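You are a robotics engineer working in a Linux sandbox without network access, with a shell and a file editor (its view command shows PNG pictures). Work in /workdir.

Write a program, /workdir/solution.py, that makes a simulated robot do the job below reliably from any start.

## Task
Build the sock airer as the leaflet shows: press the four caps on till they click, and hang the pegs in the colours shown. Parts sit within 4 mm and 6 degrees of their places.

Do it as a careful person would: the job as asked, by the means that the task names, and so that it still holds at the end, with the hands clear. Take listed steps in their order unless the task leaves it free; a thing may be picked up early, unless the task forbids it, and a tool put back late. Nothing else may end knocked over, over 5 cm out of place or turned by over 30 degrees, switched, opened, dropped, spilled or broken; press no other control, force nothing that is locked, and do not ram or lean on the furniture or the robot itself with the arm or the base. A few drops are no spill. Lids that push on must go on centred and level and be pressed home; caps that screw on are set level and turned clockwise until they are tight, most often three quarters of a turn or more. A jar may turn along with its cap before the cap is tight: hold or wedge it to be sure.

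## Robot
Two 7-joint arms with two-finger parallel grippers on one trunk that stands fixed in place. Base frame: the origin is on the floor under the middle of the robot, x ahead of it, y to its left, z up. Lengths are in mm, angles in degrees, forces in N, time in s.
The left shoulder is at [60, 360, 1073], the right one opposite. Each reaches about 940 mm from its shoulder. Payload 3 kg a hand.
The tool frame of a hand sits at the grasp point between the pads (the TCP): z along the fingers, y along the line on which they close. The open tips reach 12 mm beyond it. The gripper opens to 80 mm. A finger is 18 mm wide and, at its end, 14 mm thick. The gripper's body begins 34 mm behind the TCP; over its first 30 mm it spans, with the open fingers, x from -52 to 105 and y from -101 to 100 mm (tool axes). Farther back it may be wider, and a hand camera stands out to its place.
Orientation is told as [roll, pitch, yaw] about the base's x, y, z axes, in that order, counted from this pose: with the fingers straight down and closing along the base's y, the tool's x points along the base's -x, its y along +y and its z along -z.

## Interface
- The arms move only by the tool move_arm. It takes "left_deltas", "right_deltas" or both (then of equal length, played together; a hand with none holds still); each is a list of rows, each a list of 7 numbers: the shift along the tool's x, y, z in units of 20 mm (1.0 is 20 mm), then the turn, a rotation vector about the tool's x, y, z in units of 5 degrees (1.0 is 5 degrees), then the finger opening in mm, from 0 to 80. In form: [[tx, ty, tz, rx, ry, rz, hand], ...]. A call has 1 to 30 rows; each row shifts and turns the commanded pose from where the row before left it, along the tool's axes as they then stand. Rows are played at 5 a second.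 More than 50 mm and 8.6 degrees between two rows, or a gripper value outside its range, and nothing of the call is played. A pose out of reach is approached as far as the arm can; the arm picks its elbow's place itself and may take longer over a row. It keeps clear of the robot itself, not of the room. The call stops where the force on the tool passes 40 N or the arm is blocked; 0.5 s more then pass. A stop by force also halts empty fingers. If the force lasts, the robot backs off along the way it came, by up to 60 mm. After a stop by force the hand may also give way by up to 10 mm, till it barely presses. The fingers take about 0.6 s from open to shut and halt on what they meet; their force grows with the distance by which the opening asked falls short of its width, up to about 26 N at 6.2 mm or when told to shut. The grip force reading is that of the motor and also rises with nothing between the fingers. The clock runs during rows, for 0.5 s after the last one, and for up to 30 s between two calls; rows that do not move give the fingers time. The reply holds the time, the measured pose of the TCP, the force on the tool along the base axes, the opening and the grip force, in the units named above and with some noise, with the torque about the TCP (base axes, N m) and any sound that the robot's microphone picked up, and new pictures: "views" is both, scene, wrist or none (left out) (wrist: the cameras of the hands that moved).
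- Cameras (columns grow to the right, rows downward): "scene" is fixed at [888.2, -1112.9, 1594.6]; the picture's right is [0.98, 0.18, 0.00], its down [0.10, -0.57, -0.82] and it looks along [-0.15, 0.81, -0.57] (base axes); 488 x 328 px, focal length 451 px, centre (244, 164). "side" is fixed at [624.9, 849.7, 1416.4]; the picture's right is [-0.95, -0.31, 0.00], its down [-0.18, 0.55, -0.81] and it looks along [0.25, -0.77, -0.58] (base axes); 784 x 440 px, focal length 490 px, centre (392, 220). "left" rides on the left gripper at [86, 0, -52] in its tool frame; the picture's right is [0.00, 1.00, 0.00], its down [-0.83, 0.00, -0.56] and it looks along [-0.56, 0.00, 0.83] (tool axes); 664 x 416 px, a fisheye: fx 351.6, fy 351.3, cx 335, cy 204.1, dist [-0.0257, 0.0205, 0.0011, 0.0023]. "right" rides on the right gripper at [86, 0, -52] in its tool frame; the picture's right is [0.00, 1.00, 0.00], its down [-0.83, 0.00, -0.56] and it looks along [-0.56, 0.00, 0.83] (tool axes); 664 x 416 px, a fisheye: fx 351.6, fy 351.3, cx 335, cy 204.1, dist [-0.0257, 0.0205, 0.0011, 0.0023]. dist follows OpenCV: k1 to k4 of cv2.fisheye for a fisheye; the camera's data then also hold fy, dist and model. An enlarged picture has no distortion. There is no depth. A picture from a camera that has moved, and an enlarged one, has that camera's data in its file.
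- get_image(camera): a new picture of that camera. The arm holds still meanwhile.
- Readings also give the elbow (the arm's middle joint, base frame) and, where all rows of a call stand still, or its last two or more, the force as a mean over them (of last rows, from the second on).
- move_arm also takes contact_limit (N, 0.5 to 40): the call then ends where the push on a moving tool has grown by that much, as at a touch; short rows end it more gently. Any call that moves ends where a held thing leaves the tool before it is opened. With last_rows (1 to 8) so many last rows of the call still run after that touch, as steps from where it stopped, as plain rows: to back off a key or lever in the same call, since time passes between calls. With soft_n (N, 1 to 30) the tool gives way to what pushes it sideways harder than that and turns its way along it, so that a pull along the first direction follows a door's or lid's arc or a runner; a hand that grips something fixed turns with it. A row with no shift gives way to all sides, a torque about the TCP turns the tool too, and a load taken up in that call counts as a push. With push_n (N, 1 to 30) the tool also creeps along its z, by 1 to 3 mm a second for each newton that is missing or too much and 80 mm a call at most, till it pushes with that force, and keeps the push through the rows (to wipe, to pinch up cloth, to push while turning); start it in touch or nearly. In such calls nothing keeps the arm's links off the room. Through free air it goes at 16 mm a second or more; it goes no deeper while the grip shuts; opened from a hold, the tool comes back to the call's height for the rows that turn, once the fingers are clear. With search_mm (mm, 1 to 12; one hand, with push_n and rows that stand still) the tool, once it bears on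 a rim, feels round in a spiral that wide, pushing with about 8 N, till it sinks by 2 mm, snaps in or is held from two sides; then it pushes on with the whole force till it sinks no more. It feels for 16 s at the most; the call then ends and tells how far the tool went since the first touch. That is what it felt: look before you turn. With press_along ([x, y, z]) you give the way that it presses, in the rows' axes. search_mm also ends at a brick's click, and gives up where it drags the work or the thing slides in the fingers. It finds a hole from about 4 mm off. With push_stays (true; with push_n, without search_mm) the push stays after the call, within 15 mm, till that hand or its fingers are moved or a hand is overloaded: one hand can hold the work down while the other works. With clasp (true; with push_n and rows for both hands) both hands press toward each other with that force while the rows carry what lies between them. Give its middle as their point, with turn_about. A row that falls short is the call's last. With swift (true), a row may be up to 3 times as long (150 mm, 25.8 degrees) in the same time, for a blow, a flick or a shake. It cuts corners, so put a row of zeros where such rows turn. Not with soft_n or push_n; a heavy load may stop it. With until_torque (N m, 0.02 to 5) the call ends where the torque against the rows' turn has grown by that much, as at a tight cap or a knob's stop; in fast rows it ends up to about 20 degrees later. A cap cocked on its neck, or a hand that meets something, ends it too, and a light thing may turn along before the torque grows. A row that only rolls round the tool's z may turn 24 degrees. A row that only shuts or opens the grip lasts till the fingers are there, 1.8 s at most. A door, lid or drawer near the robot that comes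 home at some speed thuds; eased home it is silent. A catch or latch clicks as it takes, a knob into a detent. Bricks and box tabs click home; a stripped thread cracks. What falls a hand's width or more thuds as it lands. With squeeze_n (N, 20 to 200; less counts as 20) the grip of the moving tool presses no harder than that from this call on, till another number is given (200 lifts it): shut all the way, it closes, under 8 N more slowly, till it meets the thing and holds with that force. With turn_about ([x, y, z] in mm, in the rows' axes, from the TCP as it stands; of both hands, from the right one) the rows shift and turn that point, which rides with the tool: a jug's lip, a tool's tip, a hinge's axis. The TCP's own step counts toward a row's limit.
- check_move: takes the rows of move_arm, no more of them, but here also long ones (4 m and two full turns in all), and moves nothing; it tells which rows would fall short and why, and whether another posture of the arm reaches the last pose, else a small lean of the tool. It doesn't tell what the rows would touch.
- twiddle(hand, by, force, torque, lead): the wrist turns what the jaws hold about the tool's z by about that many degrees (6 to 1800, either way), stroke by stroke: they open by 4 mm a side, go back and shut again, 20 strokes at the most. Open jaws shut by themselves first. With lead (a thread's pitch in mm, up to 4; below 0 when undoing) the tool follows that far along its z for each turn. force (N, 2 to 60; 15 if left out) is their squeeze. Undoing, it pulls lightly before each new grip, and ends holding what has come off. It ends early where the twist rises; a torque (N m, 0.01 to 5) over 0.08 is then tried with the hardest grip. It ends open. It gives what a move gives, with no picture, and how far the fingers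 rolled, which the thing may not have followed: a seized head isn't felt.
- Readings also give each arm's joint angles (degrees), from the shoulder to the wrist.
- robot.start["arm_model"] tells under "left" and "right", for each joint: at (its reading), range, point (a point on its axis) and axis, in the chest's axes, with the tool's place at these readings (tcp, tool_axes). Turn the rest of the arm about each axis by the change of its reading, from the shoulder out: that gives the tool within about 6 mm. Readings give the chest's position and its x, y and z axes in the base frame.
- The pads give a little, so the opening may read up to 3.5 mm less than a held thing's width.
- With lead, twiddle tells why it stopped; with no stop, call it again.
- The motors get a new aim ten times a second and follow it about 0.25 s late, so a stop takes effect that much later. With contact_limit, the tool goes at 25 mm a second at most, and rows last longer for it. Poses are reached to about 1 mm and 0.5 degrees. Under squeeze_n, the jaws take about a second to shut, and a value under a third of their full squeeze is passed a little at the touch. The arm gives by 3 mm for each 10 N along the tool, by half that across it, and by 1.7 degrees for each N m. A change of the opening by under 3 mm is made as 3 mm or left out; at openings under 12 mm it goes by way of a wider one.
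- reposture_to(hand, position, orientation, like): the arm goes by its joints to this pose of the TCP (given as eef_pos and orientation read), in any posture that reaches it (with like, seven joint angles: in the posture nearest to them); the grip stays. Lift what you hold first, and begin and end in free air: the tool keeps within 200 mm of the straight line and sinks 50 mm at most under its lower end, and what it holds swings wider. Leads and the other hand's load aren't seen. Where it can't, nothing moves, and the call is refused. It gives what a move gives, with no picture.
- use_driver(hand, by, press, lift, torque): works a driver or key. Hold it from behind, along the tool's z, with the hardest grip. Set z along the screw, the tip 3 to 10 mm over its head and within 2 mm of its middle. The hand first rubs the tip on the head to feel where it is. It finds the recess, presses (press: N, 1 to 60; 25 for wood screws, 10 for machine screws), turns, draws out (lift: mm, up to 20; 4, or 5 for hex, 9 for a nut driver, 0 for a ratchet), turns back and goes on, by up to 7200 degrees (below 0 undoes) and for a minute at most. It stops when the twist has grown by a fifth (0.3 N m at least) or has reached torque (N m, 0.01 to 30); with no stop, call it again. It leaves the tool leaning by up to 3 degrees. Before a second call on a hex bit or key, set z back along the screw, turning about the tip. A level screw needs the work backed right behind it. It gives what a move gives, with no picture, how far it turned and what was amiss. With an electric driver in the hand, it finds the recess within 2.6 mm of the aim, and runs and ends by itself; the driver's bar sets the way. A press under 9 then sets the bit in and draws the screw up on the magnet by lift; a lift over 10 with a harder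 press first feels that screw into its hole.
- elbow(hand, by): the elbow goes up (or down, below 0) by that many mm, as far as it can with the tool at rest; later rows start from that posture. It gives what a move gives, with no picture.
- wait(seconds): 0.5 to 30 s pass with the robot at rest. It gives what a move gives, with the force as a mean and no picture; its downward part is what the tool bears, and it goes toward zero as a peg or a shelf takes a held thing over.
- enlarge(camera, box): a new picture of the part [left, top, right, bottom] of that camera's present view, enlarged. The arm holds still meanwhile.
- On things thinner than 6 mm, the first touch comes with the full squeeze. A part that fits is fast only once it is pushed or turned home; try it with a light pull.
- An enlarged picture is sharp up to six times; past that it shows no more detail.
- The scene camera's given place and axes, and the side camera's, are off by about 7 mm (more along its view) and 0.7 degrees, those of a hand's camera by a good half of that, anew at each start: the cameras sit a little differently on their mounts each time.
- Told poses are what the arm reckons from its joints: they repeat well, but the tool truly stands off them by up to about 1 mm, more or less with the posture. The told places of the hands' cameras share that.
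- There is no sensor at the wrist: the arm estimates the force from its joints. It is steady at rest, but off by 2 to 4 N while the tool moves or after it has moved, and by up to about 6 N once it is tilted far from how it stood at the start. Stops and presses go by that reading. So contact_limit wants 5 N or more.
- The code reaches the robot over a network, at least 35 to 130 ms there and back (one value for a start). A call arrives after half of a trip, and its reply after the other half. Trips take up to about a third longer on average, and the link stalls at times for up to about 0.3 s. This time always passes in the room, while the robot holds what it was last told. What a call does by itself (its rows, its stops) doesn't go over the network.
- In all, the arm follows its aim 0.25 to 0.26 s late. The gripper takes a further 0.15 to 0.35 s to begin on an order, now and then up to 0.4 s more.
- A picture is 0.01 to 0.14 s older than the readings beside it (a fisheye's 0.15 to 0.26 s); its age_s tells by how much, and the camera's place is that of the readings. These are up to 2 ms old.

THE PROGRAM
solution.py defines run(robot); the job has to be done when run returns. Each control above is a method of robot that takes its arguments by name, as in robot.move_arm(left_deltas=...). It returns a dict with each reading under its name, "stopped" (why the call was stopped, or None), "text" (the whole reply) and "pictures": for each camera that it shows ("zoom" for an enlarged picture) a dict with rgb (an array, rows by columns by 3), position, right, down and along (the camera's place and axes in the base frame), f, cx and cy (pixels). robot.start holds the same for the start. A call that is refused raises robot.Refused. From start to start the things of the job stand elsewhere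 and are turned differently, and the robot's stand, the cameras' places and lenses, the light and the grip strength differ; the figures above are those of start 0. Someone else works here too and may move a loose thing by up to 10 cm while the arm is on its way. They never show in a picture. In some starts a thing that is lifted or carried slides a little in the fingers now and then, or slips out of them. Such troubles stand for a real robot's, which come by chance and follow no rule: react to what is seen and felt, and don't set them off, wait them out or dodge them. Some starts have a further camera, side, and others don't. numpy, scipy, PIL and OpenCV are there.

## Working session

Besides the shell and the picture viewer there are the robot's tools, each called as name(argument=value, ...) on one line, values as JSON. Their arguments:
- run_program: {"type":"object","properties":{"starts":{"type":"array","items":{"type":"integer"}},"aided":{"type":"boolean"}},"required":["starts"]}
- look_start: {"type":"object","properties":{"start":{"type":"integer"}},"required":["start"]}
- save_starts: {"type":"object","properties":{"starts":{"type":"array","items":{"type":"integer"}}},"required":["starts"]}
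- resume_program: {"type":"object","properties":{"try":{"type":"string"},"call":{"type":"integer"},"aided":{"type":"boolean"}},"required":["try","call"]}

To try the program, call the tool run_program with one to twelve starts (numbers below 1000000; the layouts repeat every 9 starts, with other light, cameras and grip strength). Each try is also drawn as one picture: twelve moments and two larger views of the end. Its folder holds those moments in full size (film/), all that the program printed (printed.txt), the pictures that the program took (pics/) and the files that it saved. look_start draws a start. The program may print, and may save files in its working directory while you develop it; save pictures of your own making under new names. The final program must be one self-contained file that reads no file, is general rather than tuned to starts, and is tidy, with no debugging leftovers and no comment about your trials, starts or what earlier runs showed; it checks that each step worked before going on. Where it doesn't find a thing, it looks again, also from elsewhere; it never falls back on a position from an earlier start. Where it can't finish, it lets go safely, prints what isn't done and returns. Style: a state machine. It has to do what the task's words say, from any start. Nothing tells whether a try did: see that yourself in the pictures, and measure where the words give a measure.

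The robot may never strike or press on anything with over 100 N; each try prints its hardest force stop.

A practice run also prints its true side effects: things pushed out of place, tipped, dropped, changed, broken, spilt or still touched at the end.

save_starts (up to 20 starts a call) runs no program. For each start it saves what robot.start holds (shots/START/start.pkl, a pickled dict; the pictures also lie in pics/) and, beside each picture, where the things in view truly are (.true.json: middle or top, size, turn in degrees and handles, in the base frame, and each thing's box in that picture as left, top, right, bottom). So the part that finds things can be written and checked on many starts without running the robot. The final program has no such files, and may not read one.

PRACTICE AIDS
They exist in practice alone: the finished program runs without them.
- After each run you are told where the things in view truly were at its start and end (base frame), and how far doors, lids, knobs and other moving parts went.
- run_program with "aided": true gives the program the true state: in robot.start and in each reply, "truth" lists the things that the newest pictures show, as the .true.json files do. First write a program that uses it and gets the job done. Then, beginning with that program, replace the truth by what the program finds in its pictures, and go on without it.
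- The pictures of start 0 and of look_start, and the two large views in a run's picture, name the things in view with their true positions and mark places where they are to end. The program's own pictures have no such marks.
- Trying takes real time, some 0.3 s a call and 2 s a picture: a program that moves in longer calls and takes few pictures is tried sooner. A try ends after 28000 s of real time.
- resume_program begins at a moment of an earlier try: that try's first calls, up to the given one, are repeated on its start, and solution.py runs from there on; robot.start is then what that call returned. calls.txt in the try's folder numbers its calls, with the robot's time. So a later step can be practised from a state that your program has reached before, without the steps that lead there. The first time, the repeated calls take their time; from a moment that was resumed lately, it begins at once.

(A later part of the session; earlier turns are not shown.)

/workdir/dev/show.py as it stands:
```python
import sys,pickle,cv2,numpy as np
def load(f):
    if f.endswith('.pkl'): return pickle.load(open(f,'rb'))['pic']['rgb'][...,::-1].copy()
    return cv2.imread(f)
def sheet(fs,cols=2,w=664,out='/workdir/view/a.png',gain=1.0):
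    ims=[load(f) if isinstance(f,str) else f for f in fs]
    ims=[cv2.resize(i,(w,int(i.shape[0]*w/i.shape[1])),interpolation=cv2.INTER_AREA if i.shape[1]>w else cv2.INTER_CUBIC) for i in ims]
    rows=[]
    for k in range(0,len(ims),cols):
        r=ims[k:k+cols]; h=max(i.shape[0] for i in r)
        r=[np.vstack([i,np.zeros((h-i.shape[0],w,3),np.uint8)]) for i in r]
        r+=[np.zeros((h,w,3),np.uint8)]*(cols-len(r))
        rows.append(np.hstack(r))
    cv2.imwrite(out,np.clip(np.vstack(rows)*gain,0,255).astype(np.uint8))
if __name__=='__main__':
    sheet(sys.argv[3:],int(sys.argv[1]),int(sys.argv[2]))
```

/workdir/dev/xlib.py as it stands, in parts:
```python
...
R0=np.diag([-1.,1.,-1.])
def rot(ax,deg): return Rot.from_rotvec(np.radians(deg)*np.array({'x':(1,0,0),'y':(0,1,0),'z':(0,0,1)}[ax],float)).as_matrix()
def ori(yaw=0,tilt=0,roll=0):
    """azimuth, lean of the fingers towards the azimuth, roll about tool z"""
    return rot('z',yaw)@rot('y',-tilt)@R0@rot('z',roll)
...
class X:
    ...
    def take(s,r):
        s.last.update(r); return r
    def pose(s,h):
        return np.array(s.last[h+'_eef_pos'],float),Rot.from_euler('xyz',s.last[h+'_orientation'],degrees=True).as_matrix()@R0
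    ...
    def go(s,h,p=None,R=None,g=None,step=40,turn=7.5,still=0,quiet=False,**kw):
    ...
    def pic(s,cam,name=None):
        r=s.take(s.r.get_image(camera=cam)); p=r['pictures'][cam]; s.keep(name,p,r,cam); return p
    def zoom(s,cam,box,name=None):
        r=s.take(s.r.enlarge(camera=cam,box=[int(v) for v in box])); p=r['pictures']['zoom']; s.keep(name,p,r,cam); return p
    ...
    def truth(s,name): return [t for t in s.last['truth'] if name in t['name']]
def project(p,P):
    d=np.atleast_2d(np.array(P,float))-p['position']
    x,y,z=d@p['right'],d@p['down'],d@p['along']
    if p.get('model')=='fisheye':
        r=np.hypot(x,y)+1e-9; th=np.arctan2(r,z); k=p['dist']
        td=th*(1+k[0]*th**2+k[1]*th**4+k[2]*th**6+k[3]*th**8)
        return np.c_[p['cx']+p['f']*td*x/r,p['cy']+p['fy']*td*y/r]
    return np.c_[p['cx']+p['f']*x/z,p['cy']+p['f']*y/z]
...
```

View /workdir/view/a.png

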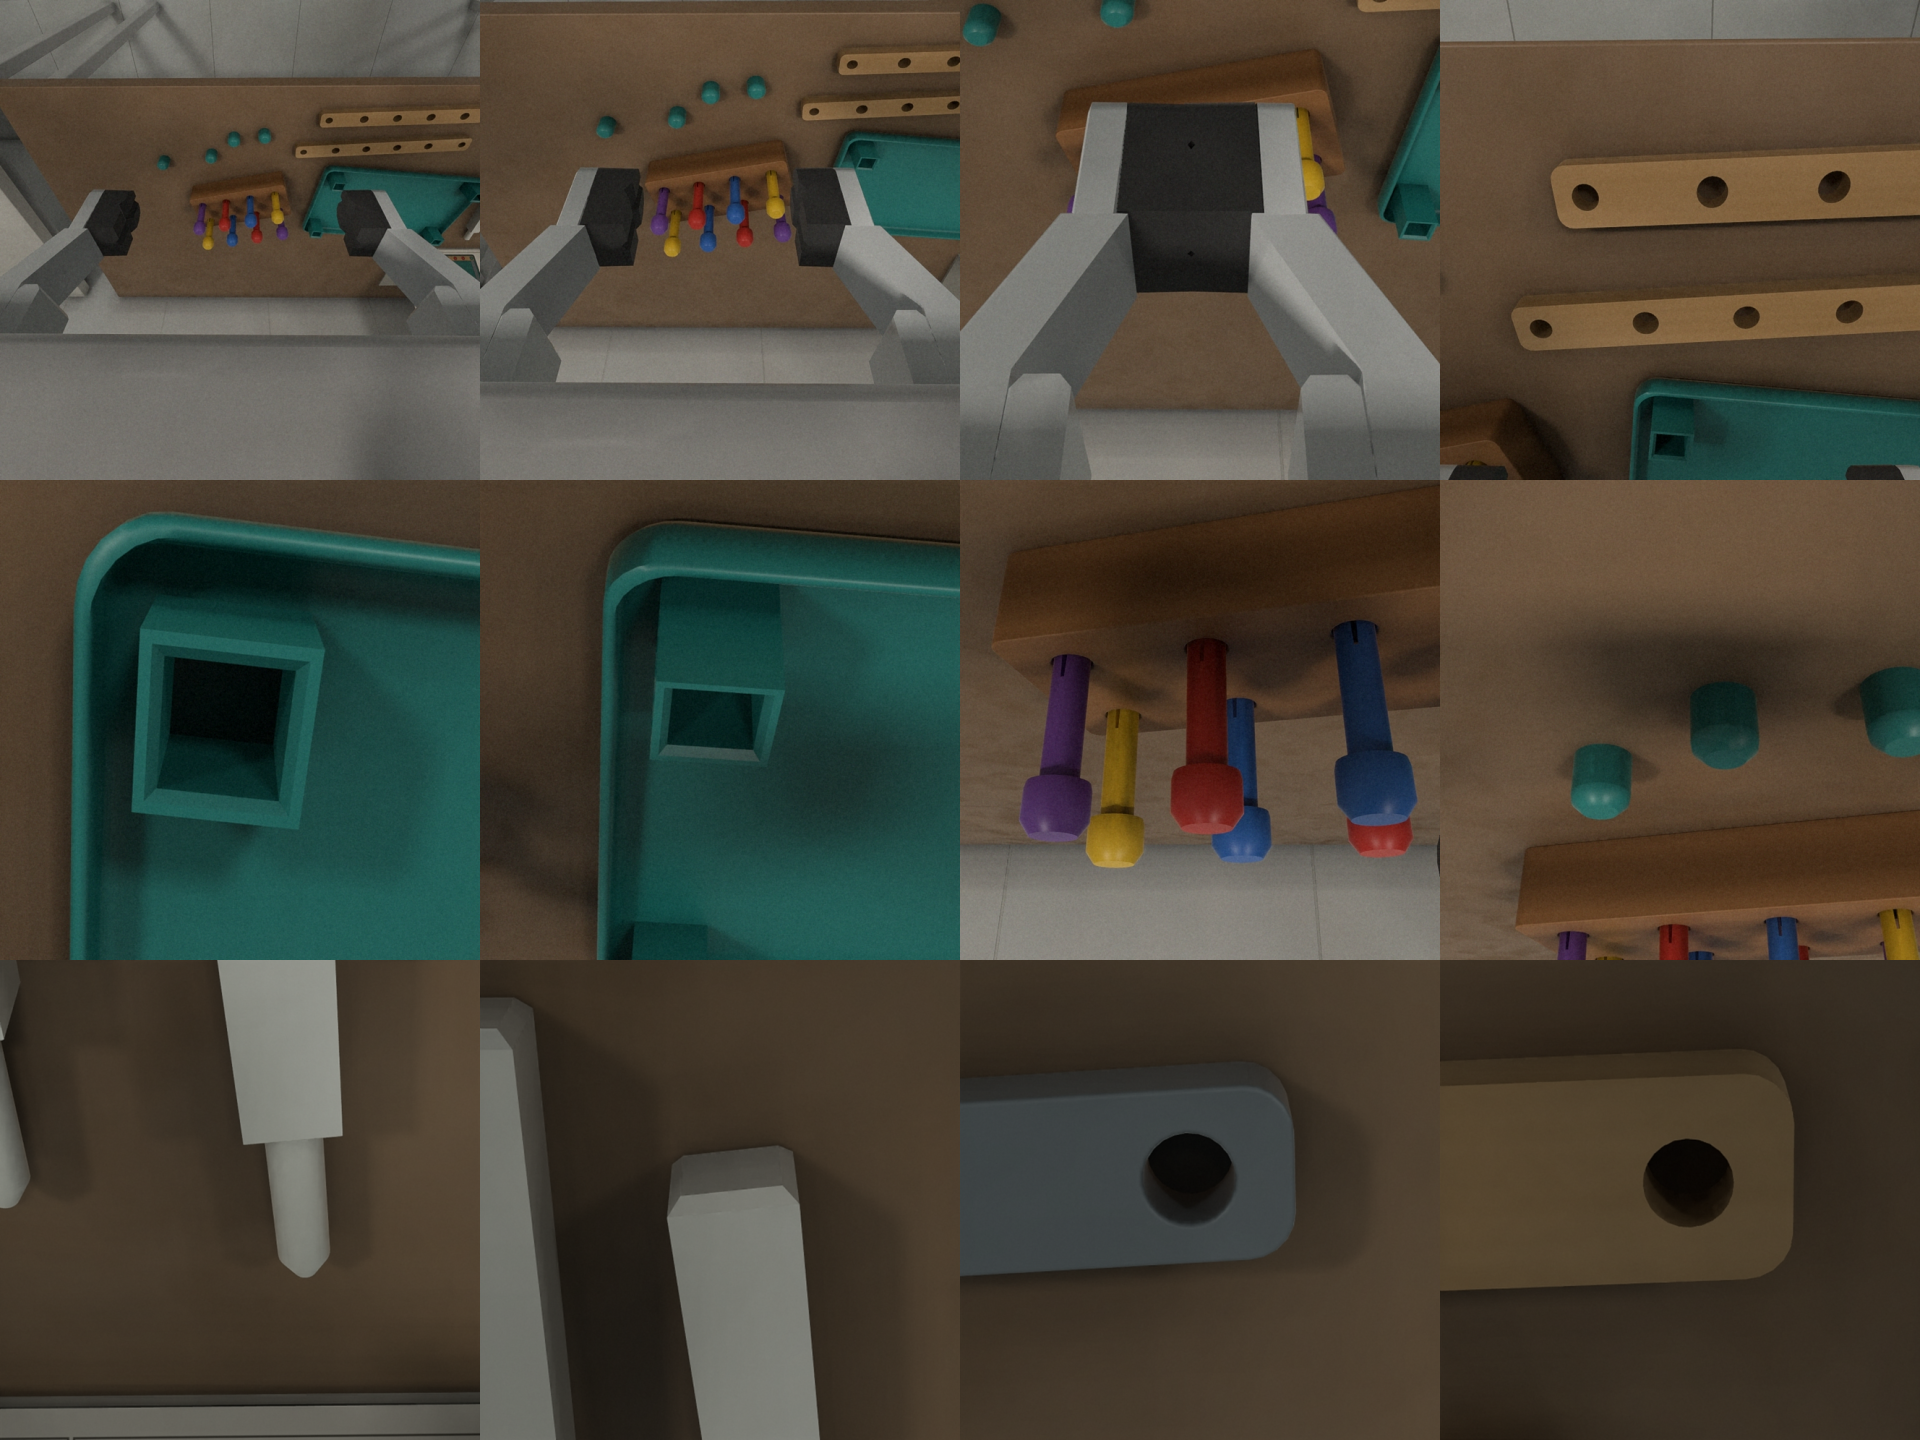

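```bash
cd /workdir; cat > dev/cal1.py <<'E'
import sys; sys.path.insert(0,'/workdir/dev')
from xlib import *
from scipy.optimize import least_squares
from show import sheet
D='/workdir/runs/005_start0/'
def load(n,D=D):
    d=pickle.load(open(D+n+'.pkl','rb')); h=d['cam']; st=d['state']
    d['p']=np.array(st[h+'_eef_pos']); d['R']=Rot.from_euler('xyz',st[h+'_orientation'],degrees=True).as_matrix()@R0
    p=d['pic']; d['C']=np.c_[p['right'],p['down'],p['along']]
    return d
def corr(p,e):
    q=dict(p); C=np.c_[p['right'],p['down'],p['along']]
    q['position']=p['position']+C@e[:3]; C=C@Rot.from_rotvec(np.radians(e[3:6])).as_matrix()
    q['right'],q['down'],q['along']=C.T; return q
def ray(p,uv):
    uv=np.atleast_2d(uv); r=p['along']+np.outer((uv[:,0]-p['cx'])/p['f'],p['right'])+np.outer((uv[:,1]-p['cy'])/p['f'],p['down']); return r/np.linalg.norm(r,axis=1)[:,None]
def plane(p,uv,z):
    r=ray(p,uv); return p['position']+r*((z-p['position'][2])/r[:,2])[:,None]
def hole(p,c,z=752):
    g=cv2.GaussianBlur(p['rgb'].astype(np.float32).mean(2),(0,0),1.0)
    a=np.linspace(0,2*np.pi,48,endpoint=False); u=np.c_[np.cos(a),np.sin(a),0*a]
    def samp(P):
        uv=project(p,P.reshape(-1,3)).astype(np.float32)-.5
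        return cv2.remap(g,uv[:,0].reshape(P.shape[:-1]),uv[:,1].reshape(P.shape[:-1]),cv2.INTER_LINEAR)
    off=np.stack(np.meshgrid(np.arange(-9,9.1,.5),np.arange(-9,9.1,.5),[0]),-1).reshape(-1,3)
    sc=(samp(c+off[:,None]+u*7.2)-samp(c+off[:,None]+u*5)).mean(1); c=c+off[sc.argmax()]; r=6.
    for it in range(3):
        t=np.arange(-1.3,1.31,.05); I=samp(c+u[:,None]*(r+t)[None,:,None]); d=np.gradient(I,axis=1); d=cv2.GaussianBlur(d,(0,0),sigmaX=2,sigmaY=.1)
        Q=c+u*(r+t[d.argmax(1)])[:,None]
        s=least_squares(lambda x:np.linalg.norm(Q[:,:2]-x[:2],axis=1)-x[2],[*c[:2],r],loss='cauchy',f_scale=.1); c=np.array([*s.x[:2],z]); r=s.x[2]
    return c,r,np.median(abs(s.fun))
if __name__=='__main__':
    H=[np.array([cx,cy,752.])+rot('z',yw)@[a,0,0] for cx,cy,yw in[(619,-12,-88),(681,-43,-86)] for a in(128,75,25,-25)]
    obs=[];V=[load('cal%d'%k) for k in range(13)]
    for k,d in enumerate(V):
        p=d['pic']
        if k<2: print(d['R'].T@(p['position']-d['p']),(d['R'].T@d['C']).round(4).tolist())
        for j,c in enumerate(H):
            uv=project(p,c)[0]
            if uv.min()<45 or uv.max()>620: continue
            c2,r,e=hole(p,c)
            if e<.09: obs.append((k,j,project(p,c2)[0],r))
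    print(len(obs))
    def res(x):
        P=x[6:].reshape(-1,3); o=[]
        for k,j,uv,r in obs:
            q=corr(V[k]['pic'],x[:6]); o.append((project(q,P[j])[0]-uv)/q['f']*np.linalg.norm(q['position']-P[j]))
        return np.ravel(o)
    s=least_squares(res,np.r_[np.zeros(6),np.ravel(H)],loss='soft_l1',f_scale=.3)
    print('e',s.x[:6]); P=s.x[6:].reshape(-1,3); print(P); print(np.linalg.norm(np.diff(P,axis=0),axis=1))
    r=s.fun.reshape(-1,2); print('rms',r.std())
    for k in range(13): print(k,r[[o[0]==k for o in obs]].mean(0),r[[o[0]==k for o in obs]].std(0))
    for j in range(8): print(j,np.mean([o[3] for o in obs if o[1]==j]))
    np.save('/workdir/dev/e_right0.npy',s.x[:6])
E
python3 dev/cal1.py
```

```text
[ 85.7    0.15 -52.8 ] [[-0.0003, -0.8269, -0.5625], [1.0, -0.0006, 0.0004], [-0.0008, -0.5625, 0.8269]]
[ 85.6    0.55 -52.8 ] [[-0.0012, -0.8266, -0.5627], [1.0, -0.0015, 0.0001], [-0.0009, -0.5627, 0.8266]]
91
e [ 2.53  0.36 -3.2  -0.25 -0.62  0.08]
[[ 623.56 -138.76  752.43]
 [ 621.56  -85.6   752.4 ]
 [ 619.68  -35.43  752.39]
 [ 618.     14.66  752.85]
 [ 689.38 -169.73  752.45]
 [ 686.02 -116.64  752.42]
 [ 682.83  -66.52  752.42]
 [ 679.65  -16.44  752.37]]
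[ 53.2   50.2   50.12 197.73  53.2   50.21  50.18]
rms 0.2421684369367521
0 [ 0.08 -0.07] [0.03 0.01]
1 [ 0.01 -0.2 ] [0.02 0.02]
2 [ 0.07 -0.09] [0.03 0.02]
3 [ 0.13 -0.02] [0.07 0.11]
4 [-0.2  -0.01] [0.08 0.02]
5 [ 0.21 -0.28] [0.05 0.04]
6 [-0.39  0.29] [0.02 0.02]
7 [ 0.09 -0.02] [0.08 0.07]
8 [ 0.03 -0.12] [0.03 0.05]
9 [0.18 0.03] [0.06 0.05]
10 [-0.03  0.07] [0.05 0.08]
11 [-0.04  0.24] [0.05 0.06]
12 [-0.72  0.55] [0.03 0.1 ]
0 5.492955502823613
1 6.387743006277366
2 6.388580556676202
3 6.329487758135631
4 5.476574882706714
5 6.373727805176544
6 6.377938212674721
7 6.375115482391149
```

```bash
cd /workdir; cat > dev/m1.py <<'E'
from cal1 import *
e=np.load('/workdir/dev/e_right0.npy')
def rect(p,O,U,V,ur,vr,s=12,grid=5,gain=1.8):
    a,b=np.meshgrid(np.arange(ur[0],ur[1],1/s),np.arange(vr[0],vr[1],1/s))
    P=np.array(O)+a[...,None]*np.array(U)+b[...,None]*np.array(V)
    uv=project(p,P.reshape(-1,3)).reshape(*a.shape,2).astype(np.float32)-.5
    im=cv2.remap(p['rgb'][...,::-1].copy(),uv[...,0],uv[...,1],cv2.INTER_CUBIC)
    im=np.clip(255*(im/255.*gain)**.8,0,255).astype(np.uint8); g=im.copy()
    for u in range(int(np.ceil(ur[0]/grid))*grid,int(ur[1]),grid):
        x=int(round((u-ur[0])*s)); cv2.line(g,(x,0),(x,im.shape[0]),(255,255,255),1); cv2.putText(im,str(u),(x+2,12),0,.4,(0,255,255),1)
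    for v in range(int(np.ceil(vr[0]/grid))*grid,int(vr[1]),grid):
        y=int(round((v-vr[0])*s)); cv2.line(g,(0,y),(im.shape[1],y),(255,255,255),1); cv2.putText(im,str(v),(2,y-2),0,.4,(0,255,255),1)
    return cv2.addWeighted(im,.75,g,.25,0)
if __name__=='__main__':
    ims=[]
    for n in('fing0','fing40'):
        d=load(n); p=corr(d['pic'],e); R=d['R']; print(d['state']['right_grip_width'])
        ims.append(rect(p,d['p']+R@[9,0,0],R[:,1],-R[:,2],(-5,45),(-17,38),gain=1.3))
    d=load('sock0'); p=corr(d['pic'],e); Rb=rot('z',-97); s=np.array([836,13,776.])+Rb@[128,-75,0]
    ims.append(rect(p,s,Rb[:,0],-Rb[:,1],(-20,30),(-20,35)))
    d=load('peg0'); p=corr(d['pic'],e); c=np.array([790,-304,740.]); v=c-p['position']; print(v); v[2]=0; v/=np.linalg.norm(v)
    ims.append(rect(p,c,np.cross(v,[0,0,1]),[0,0,-1],(-25,25),(-98,-20)))
    d=load('cap0'); p=corr(d['pic'],e); c=plane(p,np.array([[(1724-1440)*664/480,(700-480)*664/480]]),740)[0]; v=c-p['position']; print(c,v); v[2]=0; v/=np.linalg.norm(v)
    ims.append(rect(p,c,np.cross(v,[0,0,1]),[0,0,-1],(-25,25),(-35,15)))
    d=load('pin0'); p=d['pic']; Rl=rot('z',6)
    ims.append(rect(p,[849,353,748],Rl[:,1],Rl[:,0],(-25,25),(45,120),gain=1.3))
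    sheet(ims,3,600)
    d=load('cal0'); p=corr(d['pic'],e); print('edge',plane(p,np.array([[0,42*664/480],[663,39*664/480]]),740))
    d=load('fing80'); p=corr(d['pic'],e); print('edge',plane(p,np.array([[0,85],[118,296],[470,296]])*664/480,740))
E
cd dev; python3 m1.py
```

```text
0.0
40.0
[ 182.07   -2.43 -126.94]
[ 664.48 -285.61  740.  ] [ 180.65   12.26 -112.07]
edge [[ 569.33 -188.6   740.  ]
 [ 569.45  -10.38  740.  ]]
edge [[ 567.18 -628.7   740.  ]
 [1286.33 -648.48  740.  ]
 [1272.85  396.54  740.  ]]
```

View /workdir/view/a.png

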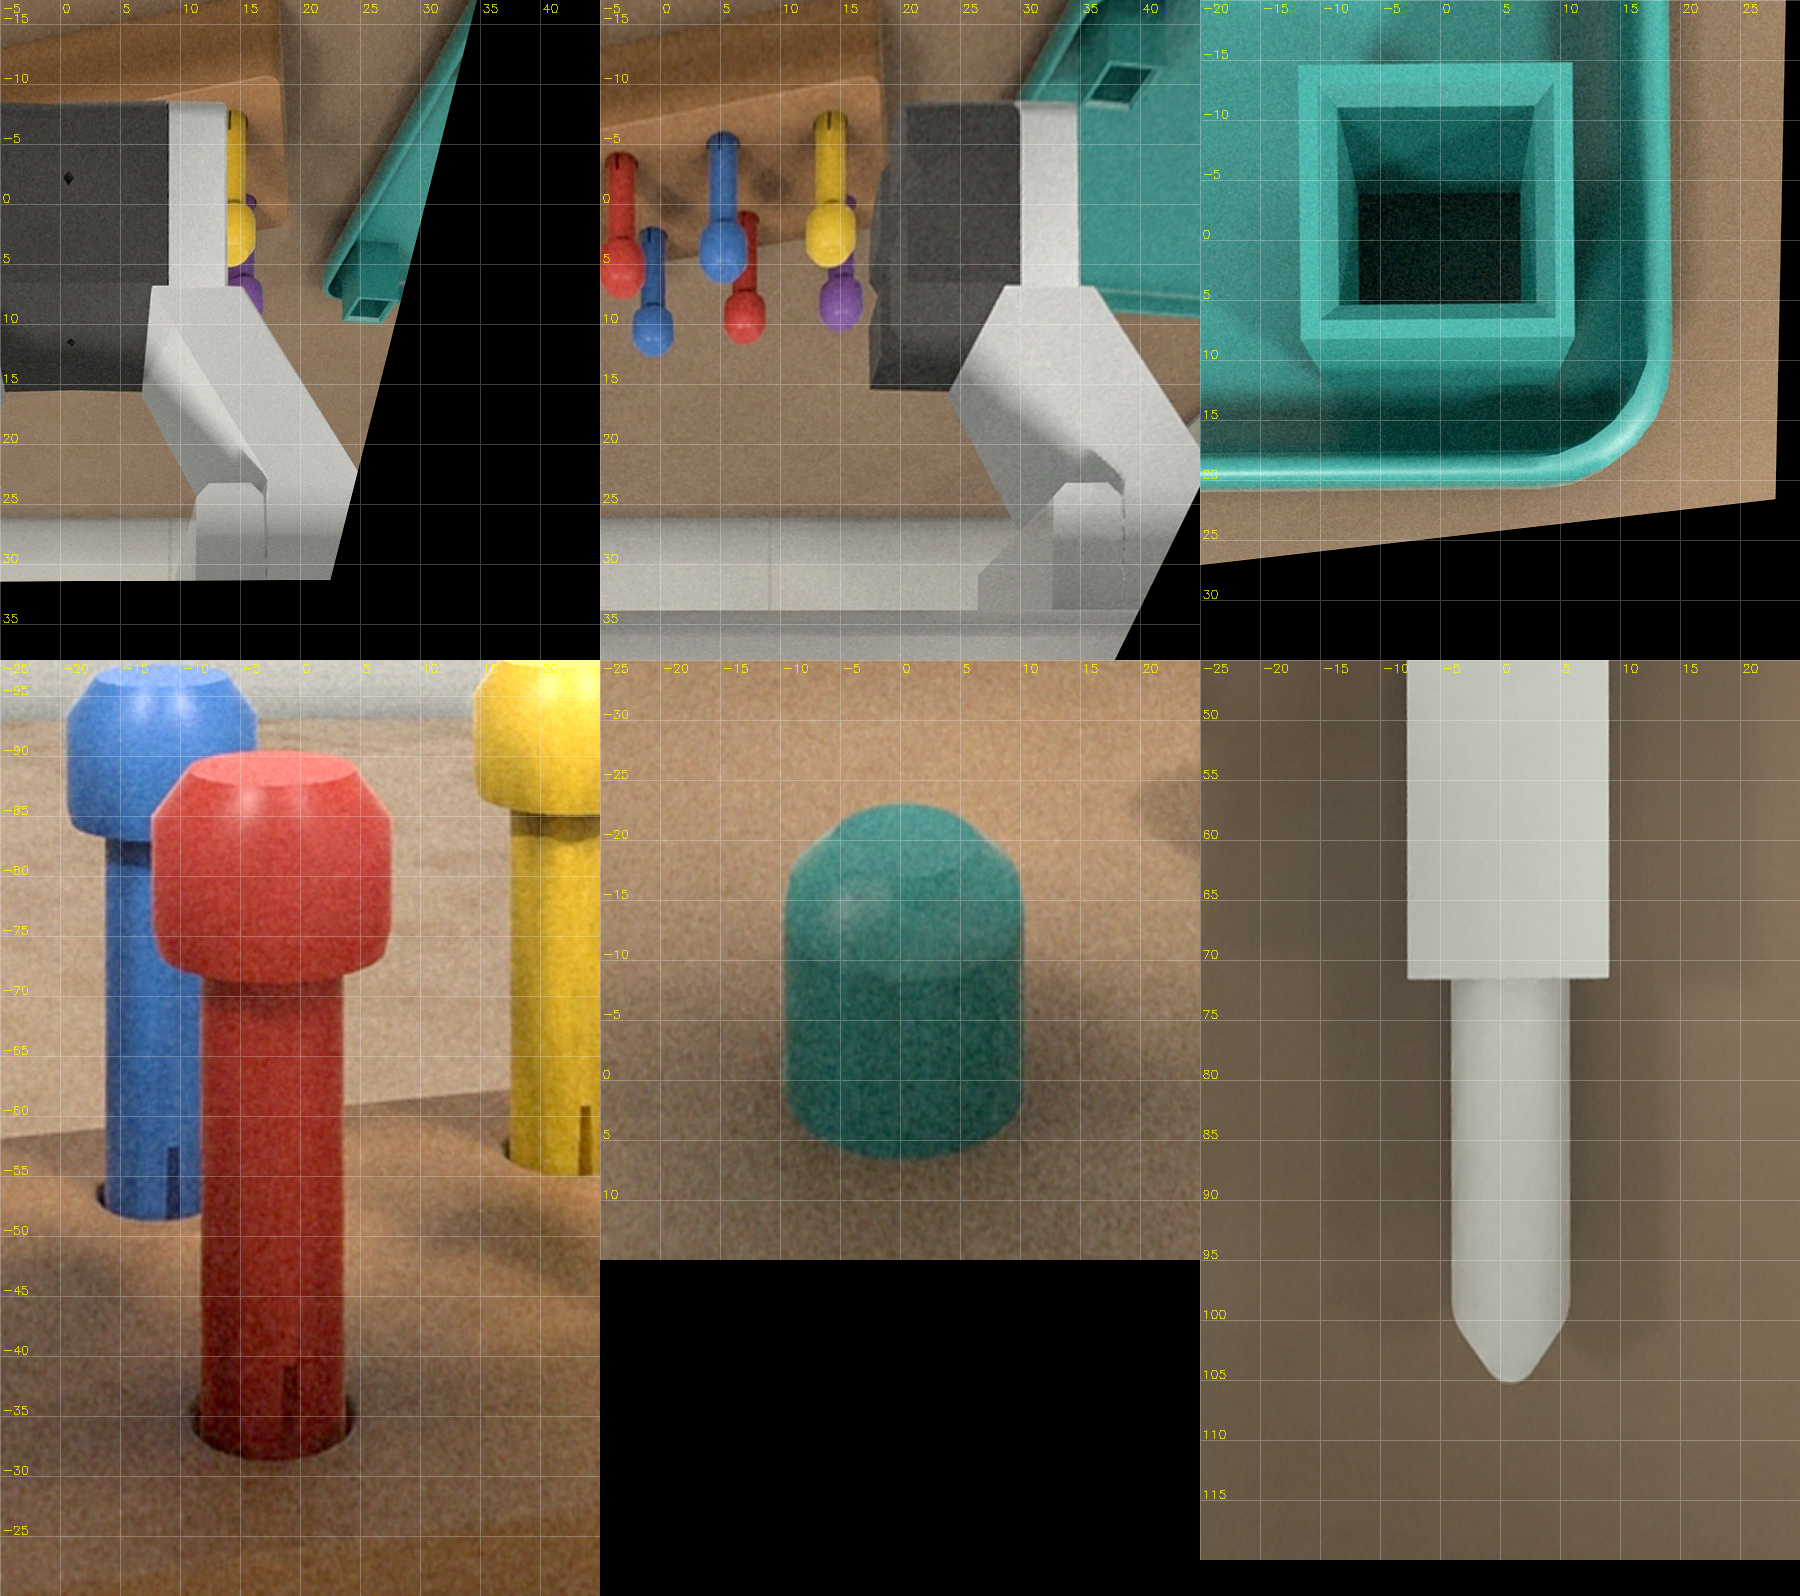

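```bash
cd /workdir/dev; cat > col.py <<'E'
from xlib import *
import json,glob
rows={}
for s in range(18):
    D=pickle.load(open(f'/workdir/shots/{s}/start.pkl','rb'))
    T={}
    for f in glob.glob(f'/workdir/shots/{s}/pics/*.true.json'):
        for t in json.load(open(f))['things']: T[(t['name'],tuple(t['centre']))]=t
    for cam in('left','right'):
        p=D['pictures'][cam]; im=p['rgb'].astype(np.float32); L=np.log(cv2.GaussianBlur(im,(0,0),.8)+2)
        F=np.dstack([L[...,0]-L[...,1],L[...,2]-L[...,1],L[...,1]])
        def at(P):
            uv=project(p,P).round().astype(int); ok=(uv[:,0]>20)&(uv[:,0]<640)&(uv[:,1]>5)&(uv[:,1]<285)
            return F[uv[ok,1],uv[ok,0]]
        g=np.stack(np.meshgrid(np.arange(580,1000,5.),np.arange(-600,600,5.),[740]),-1).reshape(-1,3)
        tb=np.median(at(g),0); rows.setdefault('TABLE',[]).append(tb)
        hp=im[...,1]-cv2.GaussianBlur(im[...,1],(0,0),1.5); rows.setdefault('noise',[]).append([np.median(abs(hp))*1.48,0,0])
        for t in T.values():
            c=np.array(t['centre']); c[2]=t['foot_top_z'][1]; Rz=rot('z',t['yaw']); n=t['name']
            if 'base' in n: c[2]=745; P=[c+Rz@[a,b,0] for a in range(-100,101,20) for b in range(-60,61,20)]
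            elif 'leg' in n: P=[c+Rz@[0,a,0] for a in range(-90,0,10)]
            elif 'rail' in n: P=[c+Rz@[0,a,0] for a in range(-50,51,10)]
            elif 'bar' in n: P=[c+Rz@[a,0,0] for a in(-100,-50,0,50,100)]
            else: P=[c-[0,0,10]]*3
            v=at(np.array(P))
            if len(v)>=3: rows.setdefault(n,[]).append(np.median(v,0)-tb)
for k,v in rows.items(): v=np.array(v); print('%-18s'%k,len(v),np.percentile(v,3,0),np.median(v,0),np.percentile(v,97,0))
E
python3 col.py; cd ..; python3 - <<'E'
import sys; sys.path.insert(0,'dev')
from show import sheet
sheet([f'shots/{s}/pics/000_{c}.png' for s,c in [(1,'left'),(3,'left'),(4,'right'),(5,'right'),(6,'left'),(7,'left'),(10,'left'),(12,'right'),(13,'left'),(14,'left'),(15,'right'),(17,'right')]],3,600)
E
```

```text
TABLE              36 [ 0.13 -0.3   4.19] [ 0.18 -0.23  4.34] [ 0.27 -0.17  4.54]
noise              36 [0.96 0.   0.  ] [1.57 0.   0.  ] [2.75 0.   0.  ]
teal airer base    28 [-1.16  0.2  -0.09] [-1.06  0.21  0.05] [-0.88  0.22  0.18]
white airer leg    93 [-0.21  0.17  0.16] [-0.2   0.2   0.68] [-0.16  0.23  0.86]
grey end rail      45 [-0.28  0.21 -0.3 ] [-0.27  0.28  0.07] [-0.19  0.29  0.27]
wooden peg bar     64 [ 0.01 -0.16 -0.04] [ 0.03 -0.14  0.28] [ 0.04 -0.1   0.44]
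yellow dolly peg   14 [-0.   -1.14 -0.19] [ 0.02 -0.89  0.33] [ 0.18 -0.21  0.58]
red dolly peg      10 [ 0.15 -0.58 -0.88] [ 0.82  0.09 -0.36] [ 0.99  0.15 -0.03]
purple dolly peg   11 [ 0.01  0.16 -0.62] [ 0.16  0.86 -0.23] [ 0.24  0.96 -0.07]
blue dolly peg     4 [-0.7   0.2  -0.54] [-0.48  0.73 -0.05] [-0.08  0.75  0.13]
```

View /workdir/view/a.png

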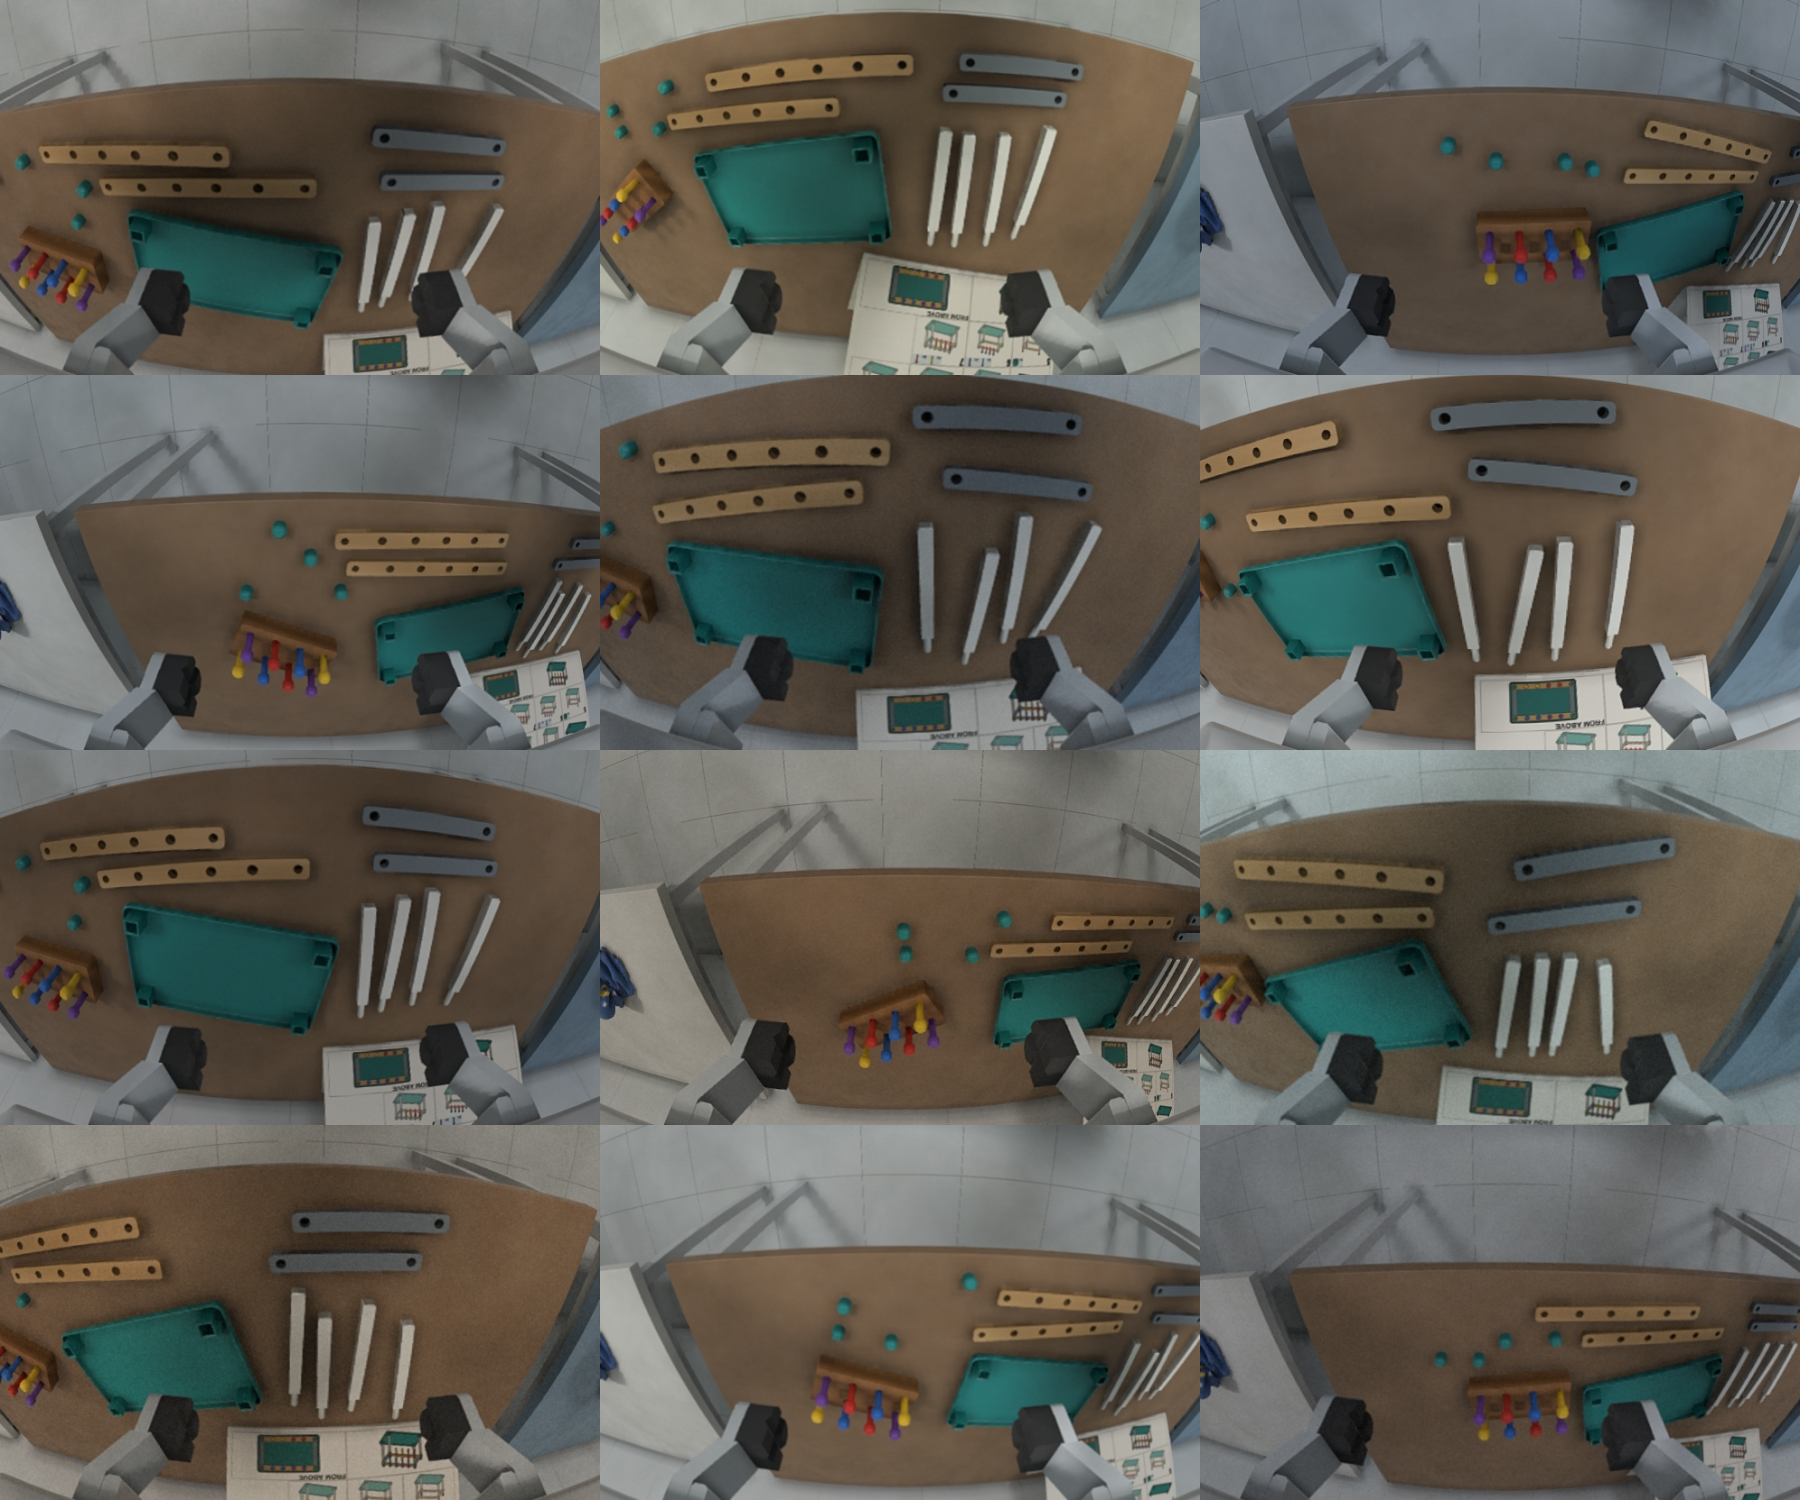

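```bash
cd /workdir; cat >> dev/xlib.py <<'E'
def cube(c,r): return [np.array(c)+[a*r,b*r,d*r] for a in(-1,1) for b in(-1,1) for d in(-1,1)]
def cam(x,h):
    p,R=x.pose(h); q=dict(x.r.start['pictures'].get(h) or dict(f=351.6,fy=351.3,cx=335,cy=204.1,dist=[-0.0257,0.0205,0.0011,0.0023],model='fisheye',rgb=np.zeros((416,664,3)))); q['position']=p+R@[86,0,-52]; q['right']=R@[0,1,0]; q['down']=R@[-.827,0,-.562]; q['along']=R@[-.562,0,.827]; return q
def fine(x,h,p,R,**kw):
    x.cmd[h]=x.pose(h); r=x.go(h,p,R,**kw); x.cmd[h]=x.pose(h); return r
def touch(x,h,d,lim=6,step=3):
    p,R=x.pose(h); r=fine(x,h,p+d,R,step=step,contact_limit=lim,quiet=True)
    r=x.take(x.r.wait(seconds=.5)); print('touch',x.pose(h)[0],r[h+'_ft_force']); return x.pose(h)[0]
def tr(x,n,c='scene'):
    x.pic(c); T=x.truth(n); print([(t['centre'],t['yaw'],t['tilt'],t['foot_top_z']) for t in T]); return T
E
cat > dev/e4.py <<'E'
def run(robot):
    x=X(robot); T=robot.start['truth']
    G=lambda h,p,R,**k: fine(x,h,p,R,**k)
    G('left',[520,420,1000],ori(0,0),quiet=True)
    h='right'
    G(h,[620,-520,775],ori(0,0),g=0,quiet=True); touch(x,h,[0,0,-35])
    G(h,[620,-520,850],ori(0,0),g=45,quiet=True)
    for k,b in enumerate([t for t in T if 'bar' in t['name']]):
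        c=np.array(b['centre']); R=ori(b['yaw']+180,0)
        G(h,c+[0,0,100],R,g=42,quiet=True); G(h,c+[0,0,5],R,step=20); x.go(h,g=0,still=3)
        G(h,c+[0,0,60],R,quiet=True)
        if k==0: x.pic(h,'barheld')
        G(h,[620,-300,900],ori(60,0),quiet=True)
        d=np.array([720,-590+60*k,751.5]); G(h,d+[0,0,50],ori(0,0),quiet=True); G(h,d,ori(0,0),step=15); x.go(h,g=42,still=3,quiet=True); G(h,d+[0,0,150],ori(0,0),quiet=True)
    tr(x,'bar')
    c=np.array([836,13,746.]); Rb=rot('z',-7)
    R=ori(-7,20,-180)
    G(h,[650,-200,900],ori(0,0,-90),g=80,quiet=True)
    G(h,c+Rb@[-70,0,60],R); p=touch(x,h,[0,0,-60])
    G(h,p+[0,0,2],R)
    G(h,p+[0,0,2]+Rb@[-30,0,0],R,step=8)
    G(h,[670-80,-5,p[2]+2],ori(0,20,-180),step=10)
    x.pic(h,'hook')
    G(h,[670-70,-5,p[2]+2],ori(0,20,-180),step=10,quiet=True)
    G(h,[600,-5,900],ori(0,20,-180),quiet=True)
    G(h,[500,-400,1000],ori(0,20,-180),quiet=True)
    B=tr(x,'base')[0]
    h='left'
    L=[t for t in T if 'leg' in t['name']][3]; c=np.array(L['centre']); az=L['yaw']+90; u=rot('z',az)@[1,0,0]
    R=ori(az,10); g=c-u*25+[0,0,4]
    G(h,g+[0,0,80],R,g=30); G(h,g,R,step=20); x.go(h,g=0,still=3); G(h,g+[0,0,50],R)
    s=np.array([700,520,748.]); R2=ori(-90,10); u=np.array([0,-1,0.])
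    G(h,s-u*25+[0,0,54],R2); G(h,s-u*25+[0,0,4.5],R2,step=15); x.go(h,g=36,still=3); G(h,s-u*25+[0,0,60],R2)
    tr(x,'leg')
    R3=ori(-90,-30); g=s-u*16+[0,0,5.5]
    G(h,g+[0,0,50],R3); G(h,g,R3,step=15); x.go(h,g=0,still=3); G(h,g+[0,0,150],R3)
    R4=ori(-90,60)
    G(h,[680,400,1000],R4); x.pic(h,'legheld'); tr(x,'leg')
    sk=np.array(B['centre'])+rot('z',B['yaw'])@[128,72,0]; R4=ori(B['yaw'],60)
    # tcp is 90 above the foot and 5.5 behind the axis
    t=np.array([sk[0],sk[1],776+90.])-rot('z',B['yaw'])@[5.5,0,0]
    G(h,[700,100,1000],R4); G(h,t+[0,0,40],R4); G(h,t+[0,0,8],R4,step=10); x.pic(h,'legover'); x.zoom(h,[235,0,435,200],'legover2'); x.pic('side','side1'); x.pic('scene','scene1'); tr(x,'leg')
    touch(x,h,[0,0,-45],8)
    x.go(h,g=40,still=3); p,R=x.pose(h); G(h,p-R[:,2]*80,R); tr(x,'leg'); tr(x,'base')
E
cat dev/xlib.py dev/e4.py > solution.py
```

```text
(no output)
```

run_program(starts=[0], aided=true)

```text
start 0: the program ran to its end; ended at 108 s after 67 calls; force stops 2, the hardest at 40 N; side effects: airer bar0 on the floor; picture: runs/006_start0/film.png
truly, at the start (base frame, mm): teal airer base middle [836.0, 13.0, 758.0], turned -97.0 degrees; white airer leg middle [852.0, 216.0, 748.0], turned -84.0 degrees; white airer leg middle [830.0, 269.0, 748.0], turned -87.0 degrees; white airer leg middle [830.0, 310.0, 748.0], turned -90.0 degrees; white airer leg middle [849.0, 353.0, 748.0], turned -84.0 degrees; grey end rail middle [624.0, 291.0, 746.0], turned 3.0 degrees; wooden peg bar middle [619.0, -12.0, 746.0], turned -88.0 degrees; grey end rail middle [682.0, 244.0, 746.0], turned -7.0 degrees; wooden peg bar middle [681.0, -43.0, 746.0], turned -86.0 degrees; red dolly peg middle [826.0, -249.0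, 786.0], turned -76.0 degrees; red dolly peg middle [790.0, -304.0, 786.0], turned -76.0 degrees; yellow dolly peg middle [769.0, -216.0, 786.0], turned -76.0 degrees; yellow dolly peg middle [848.0, -336.0, 786.0], turned -76.0 degrees; purple dolly peg middle [801.0, -347.0, 786.0], turned -76.0 degrees; purple dolly peg middle [815.0, -205.0, 786.0], turned -76.0 degrees; blue dolly peg middle [837.0, -292.0, 786.0], turned -76.0 degrees
truly, at the end (base frame, mm): teal airer base middle [674.0, 2.0, 758.0], turned -91.0 degrees; white airer leg middle [852.0, 216.0, 748.0], turned -84.0 degrees; white airer leg middle [830.0, 269.0, 748.0], turned -87.0 degrees; white airer leg middle [830.0, 310.0, 748.0], turned -90.0 degrees; white airer leg middle [744.0, -127.0, 852.0], turned 179.0 degrees; grey end rail middle [623.0, 291.0, 746.0], turned 3.0 degrees; grey end rail middle [665.0, 247.0, 746.0], turned -20.0 degrees; wooden peg bar middle [719.0, -530.0, 746.0], turned 180.0 degrees; red dolly peg middle [826.0, -249.0, 786.0], turned -76.0 degrees; red dolly peg middle [790.0, -304.0, 786.0], turned -76.0 degrees; yellow dolly peg middle [769.0, -216.0, 786.0], turned -76.0 degrees; yellow dolly peg middle [848.0, -336.0, 786.0], turned -76.0 degrees; purple dolly peg middle [801.0, -347.0, 786.0], turned -76.0 degrees; purple dolly peg middle [815.0, -205.0, 786.0], turned -76.0 degrees; blue dolly peg middle [837.0, -292.0, 786.0], turned -76.0 degrees; blue dolly peg middle [780.0, -260.0, 786.0], turned -76.0 degrees
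w 15.4 q [ -35   51   20   94  -10   41 -105] 
left t=82.4 [700.5 545.5 753.4] err [0.4 0.3 0. ] 0.14 deg F [0.6, 0.0, 4.2] w 36.2 q [ -35   51   20   94  -10   41 -105] 
left t=83.3 [699.6 545.4 805.8] err [-0.4  0.4 -2.2] 0.39 deg F [2.3, 1.1, -1.3] w 36.5 q [ -37   45   21   96   -8   45 -105] 
[([852.0, 216.0, 748.0], -84.0, 90, [740.0, 756.0]), ([830.0, 269.0, 748.0], -87.0, 90, [740.0, 756.0]), ([830.0, 310.0, 748.0], -90.0, 90, [740.0, 756.0]), ([700.0, 521.0, 748.0], 180.0, 90, [740.0, 756.0])]
left t=85.4 [700.3 535.4 804.1] err [ 0.3 -0.6  0.6] 0.33 deg F [1.0, 1.0, -2.2] w 36.5 q [ -6  41  -6 102 -43  40 -66] 
left t=86.8 [699.7 536.5 755. ] err [-0.3  0.5  1.5] 0.22 deg F [0.3, 2.5, 2.2] w 36.5 q [ -6  48  -6  99 -44  37 -64] 
left t=88.8 [700.1 536.1 755.3] err [ 0.4 -0.4  0.3] 0.10 deg F [1.4, 1.2, 1.8] w 15.4 q [ -6  48  -6  99 -44  37 -63] 
left t=90.2 [699.2 535.8 901.5] err [-0.8 -0.2 -2. ] 0.40 deg F [1.0, 0.2, -1.9] w 15.4 q [ -7  31  -4 104 -39  48 -72] 
left t=93.2 [680.  400.3 999.9] err [ 0.   0.3 -0.1] 0.47 deg F [3.7, 4.7, 0.4] w 15.4 q [ -43   32   29   98   43   78 -124] 
[([852.0, 216.0, 748.0], -84.0, 90, [740.0, 756.0]), ([830.0, 269.0, 748.0], -87.0, 90, [740.0, 756.0]), ([830.0, 310.0, 748.0], -90.0, 90, [740.0, 756.0]), ([680.0, 392.0, 1015.0], 180.0, 0, [909.0, 1121.0])]
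left t=95.9 [ 701.2   99.5 1000.2] err [ 1.2 -0.5  0.2] 0.41 deg F [0.4, 2.6, 0.6] w 15.4 q [ -21   34   39  101   52   52 -114] 
left t=97.9 [ 743.6 -120.4  906.1] err [-0.25  0.34  0.1 ] 0.36 deg F [1.0, 2.2, -0.2] w 15.4 q [   7   63   35   66   42   40 -102] 
left t=99.3 [ 744.1 -121.2  873.5] err [ 0.25 -0.46 -0.5 ] 0.37 deg F [1.2, 2.4, 1.4] w 15.4 q [   8   67   34   64   41   40 -103] 
[([852.0, 216.0, 748.0], -84.0, 90, [740.0, 756.0]), ([830.0, 269.0, 748.0], -87.0, 90, [740.0, 756.0]), ([830.0, 310.0, 748.0], -90.0, 90, [740.0, 756.0]), ([744.0, -129.0, 888.0], 179.0, 1, [782.0, 994.0])]
touch [ 744.8 -120.5  837.4] [0.6, 3.5, 0.5]
left t=106.5 [ 743.7 -120.7  837.5] err [-1.  -0.1  0. ] 0.11 deg F [0.9, 3.5, -0.5] w 40.3 q [   9   71   34   62   41   39 -105] 
left t=108.2 [745.4 -52.9 877.7] err [ 0.55 -1.26 -0.16] 0.00 deg F [1.4, 1.1, 0.7] w 40.3 q [  -1   61   36   75   43   41 -108] 
[([852.0, 216.0, 748.0], -84.0, 90, [740.0, 756.0]), ([830.0, 269.0, 748.0], -87.0, 90, [740.0, 756.0]), ([830.0, 310.0, 748.0], -90.0, 90, [740.0, 756.0]), ([744.0, -127.0, 852.0], 179.0, 0, [746.0, 958.0])]
[([674.0, 2.0, 758.0], -91.0, 0, [740.0, 776.0])]
```

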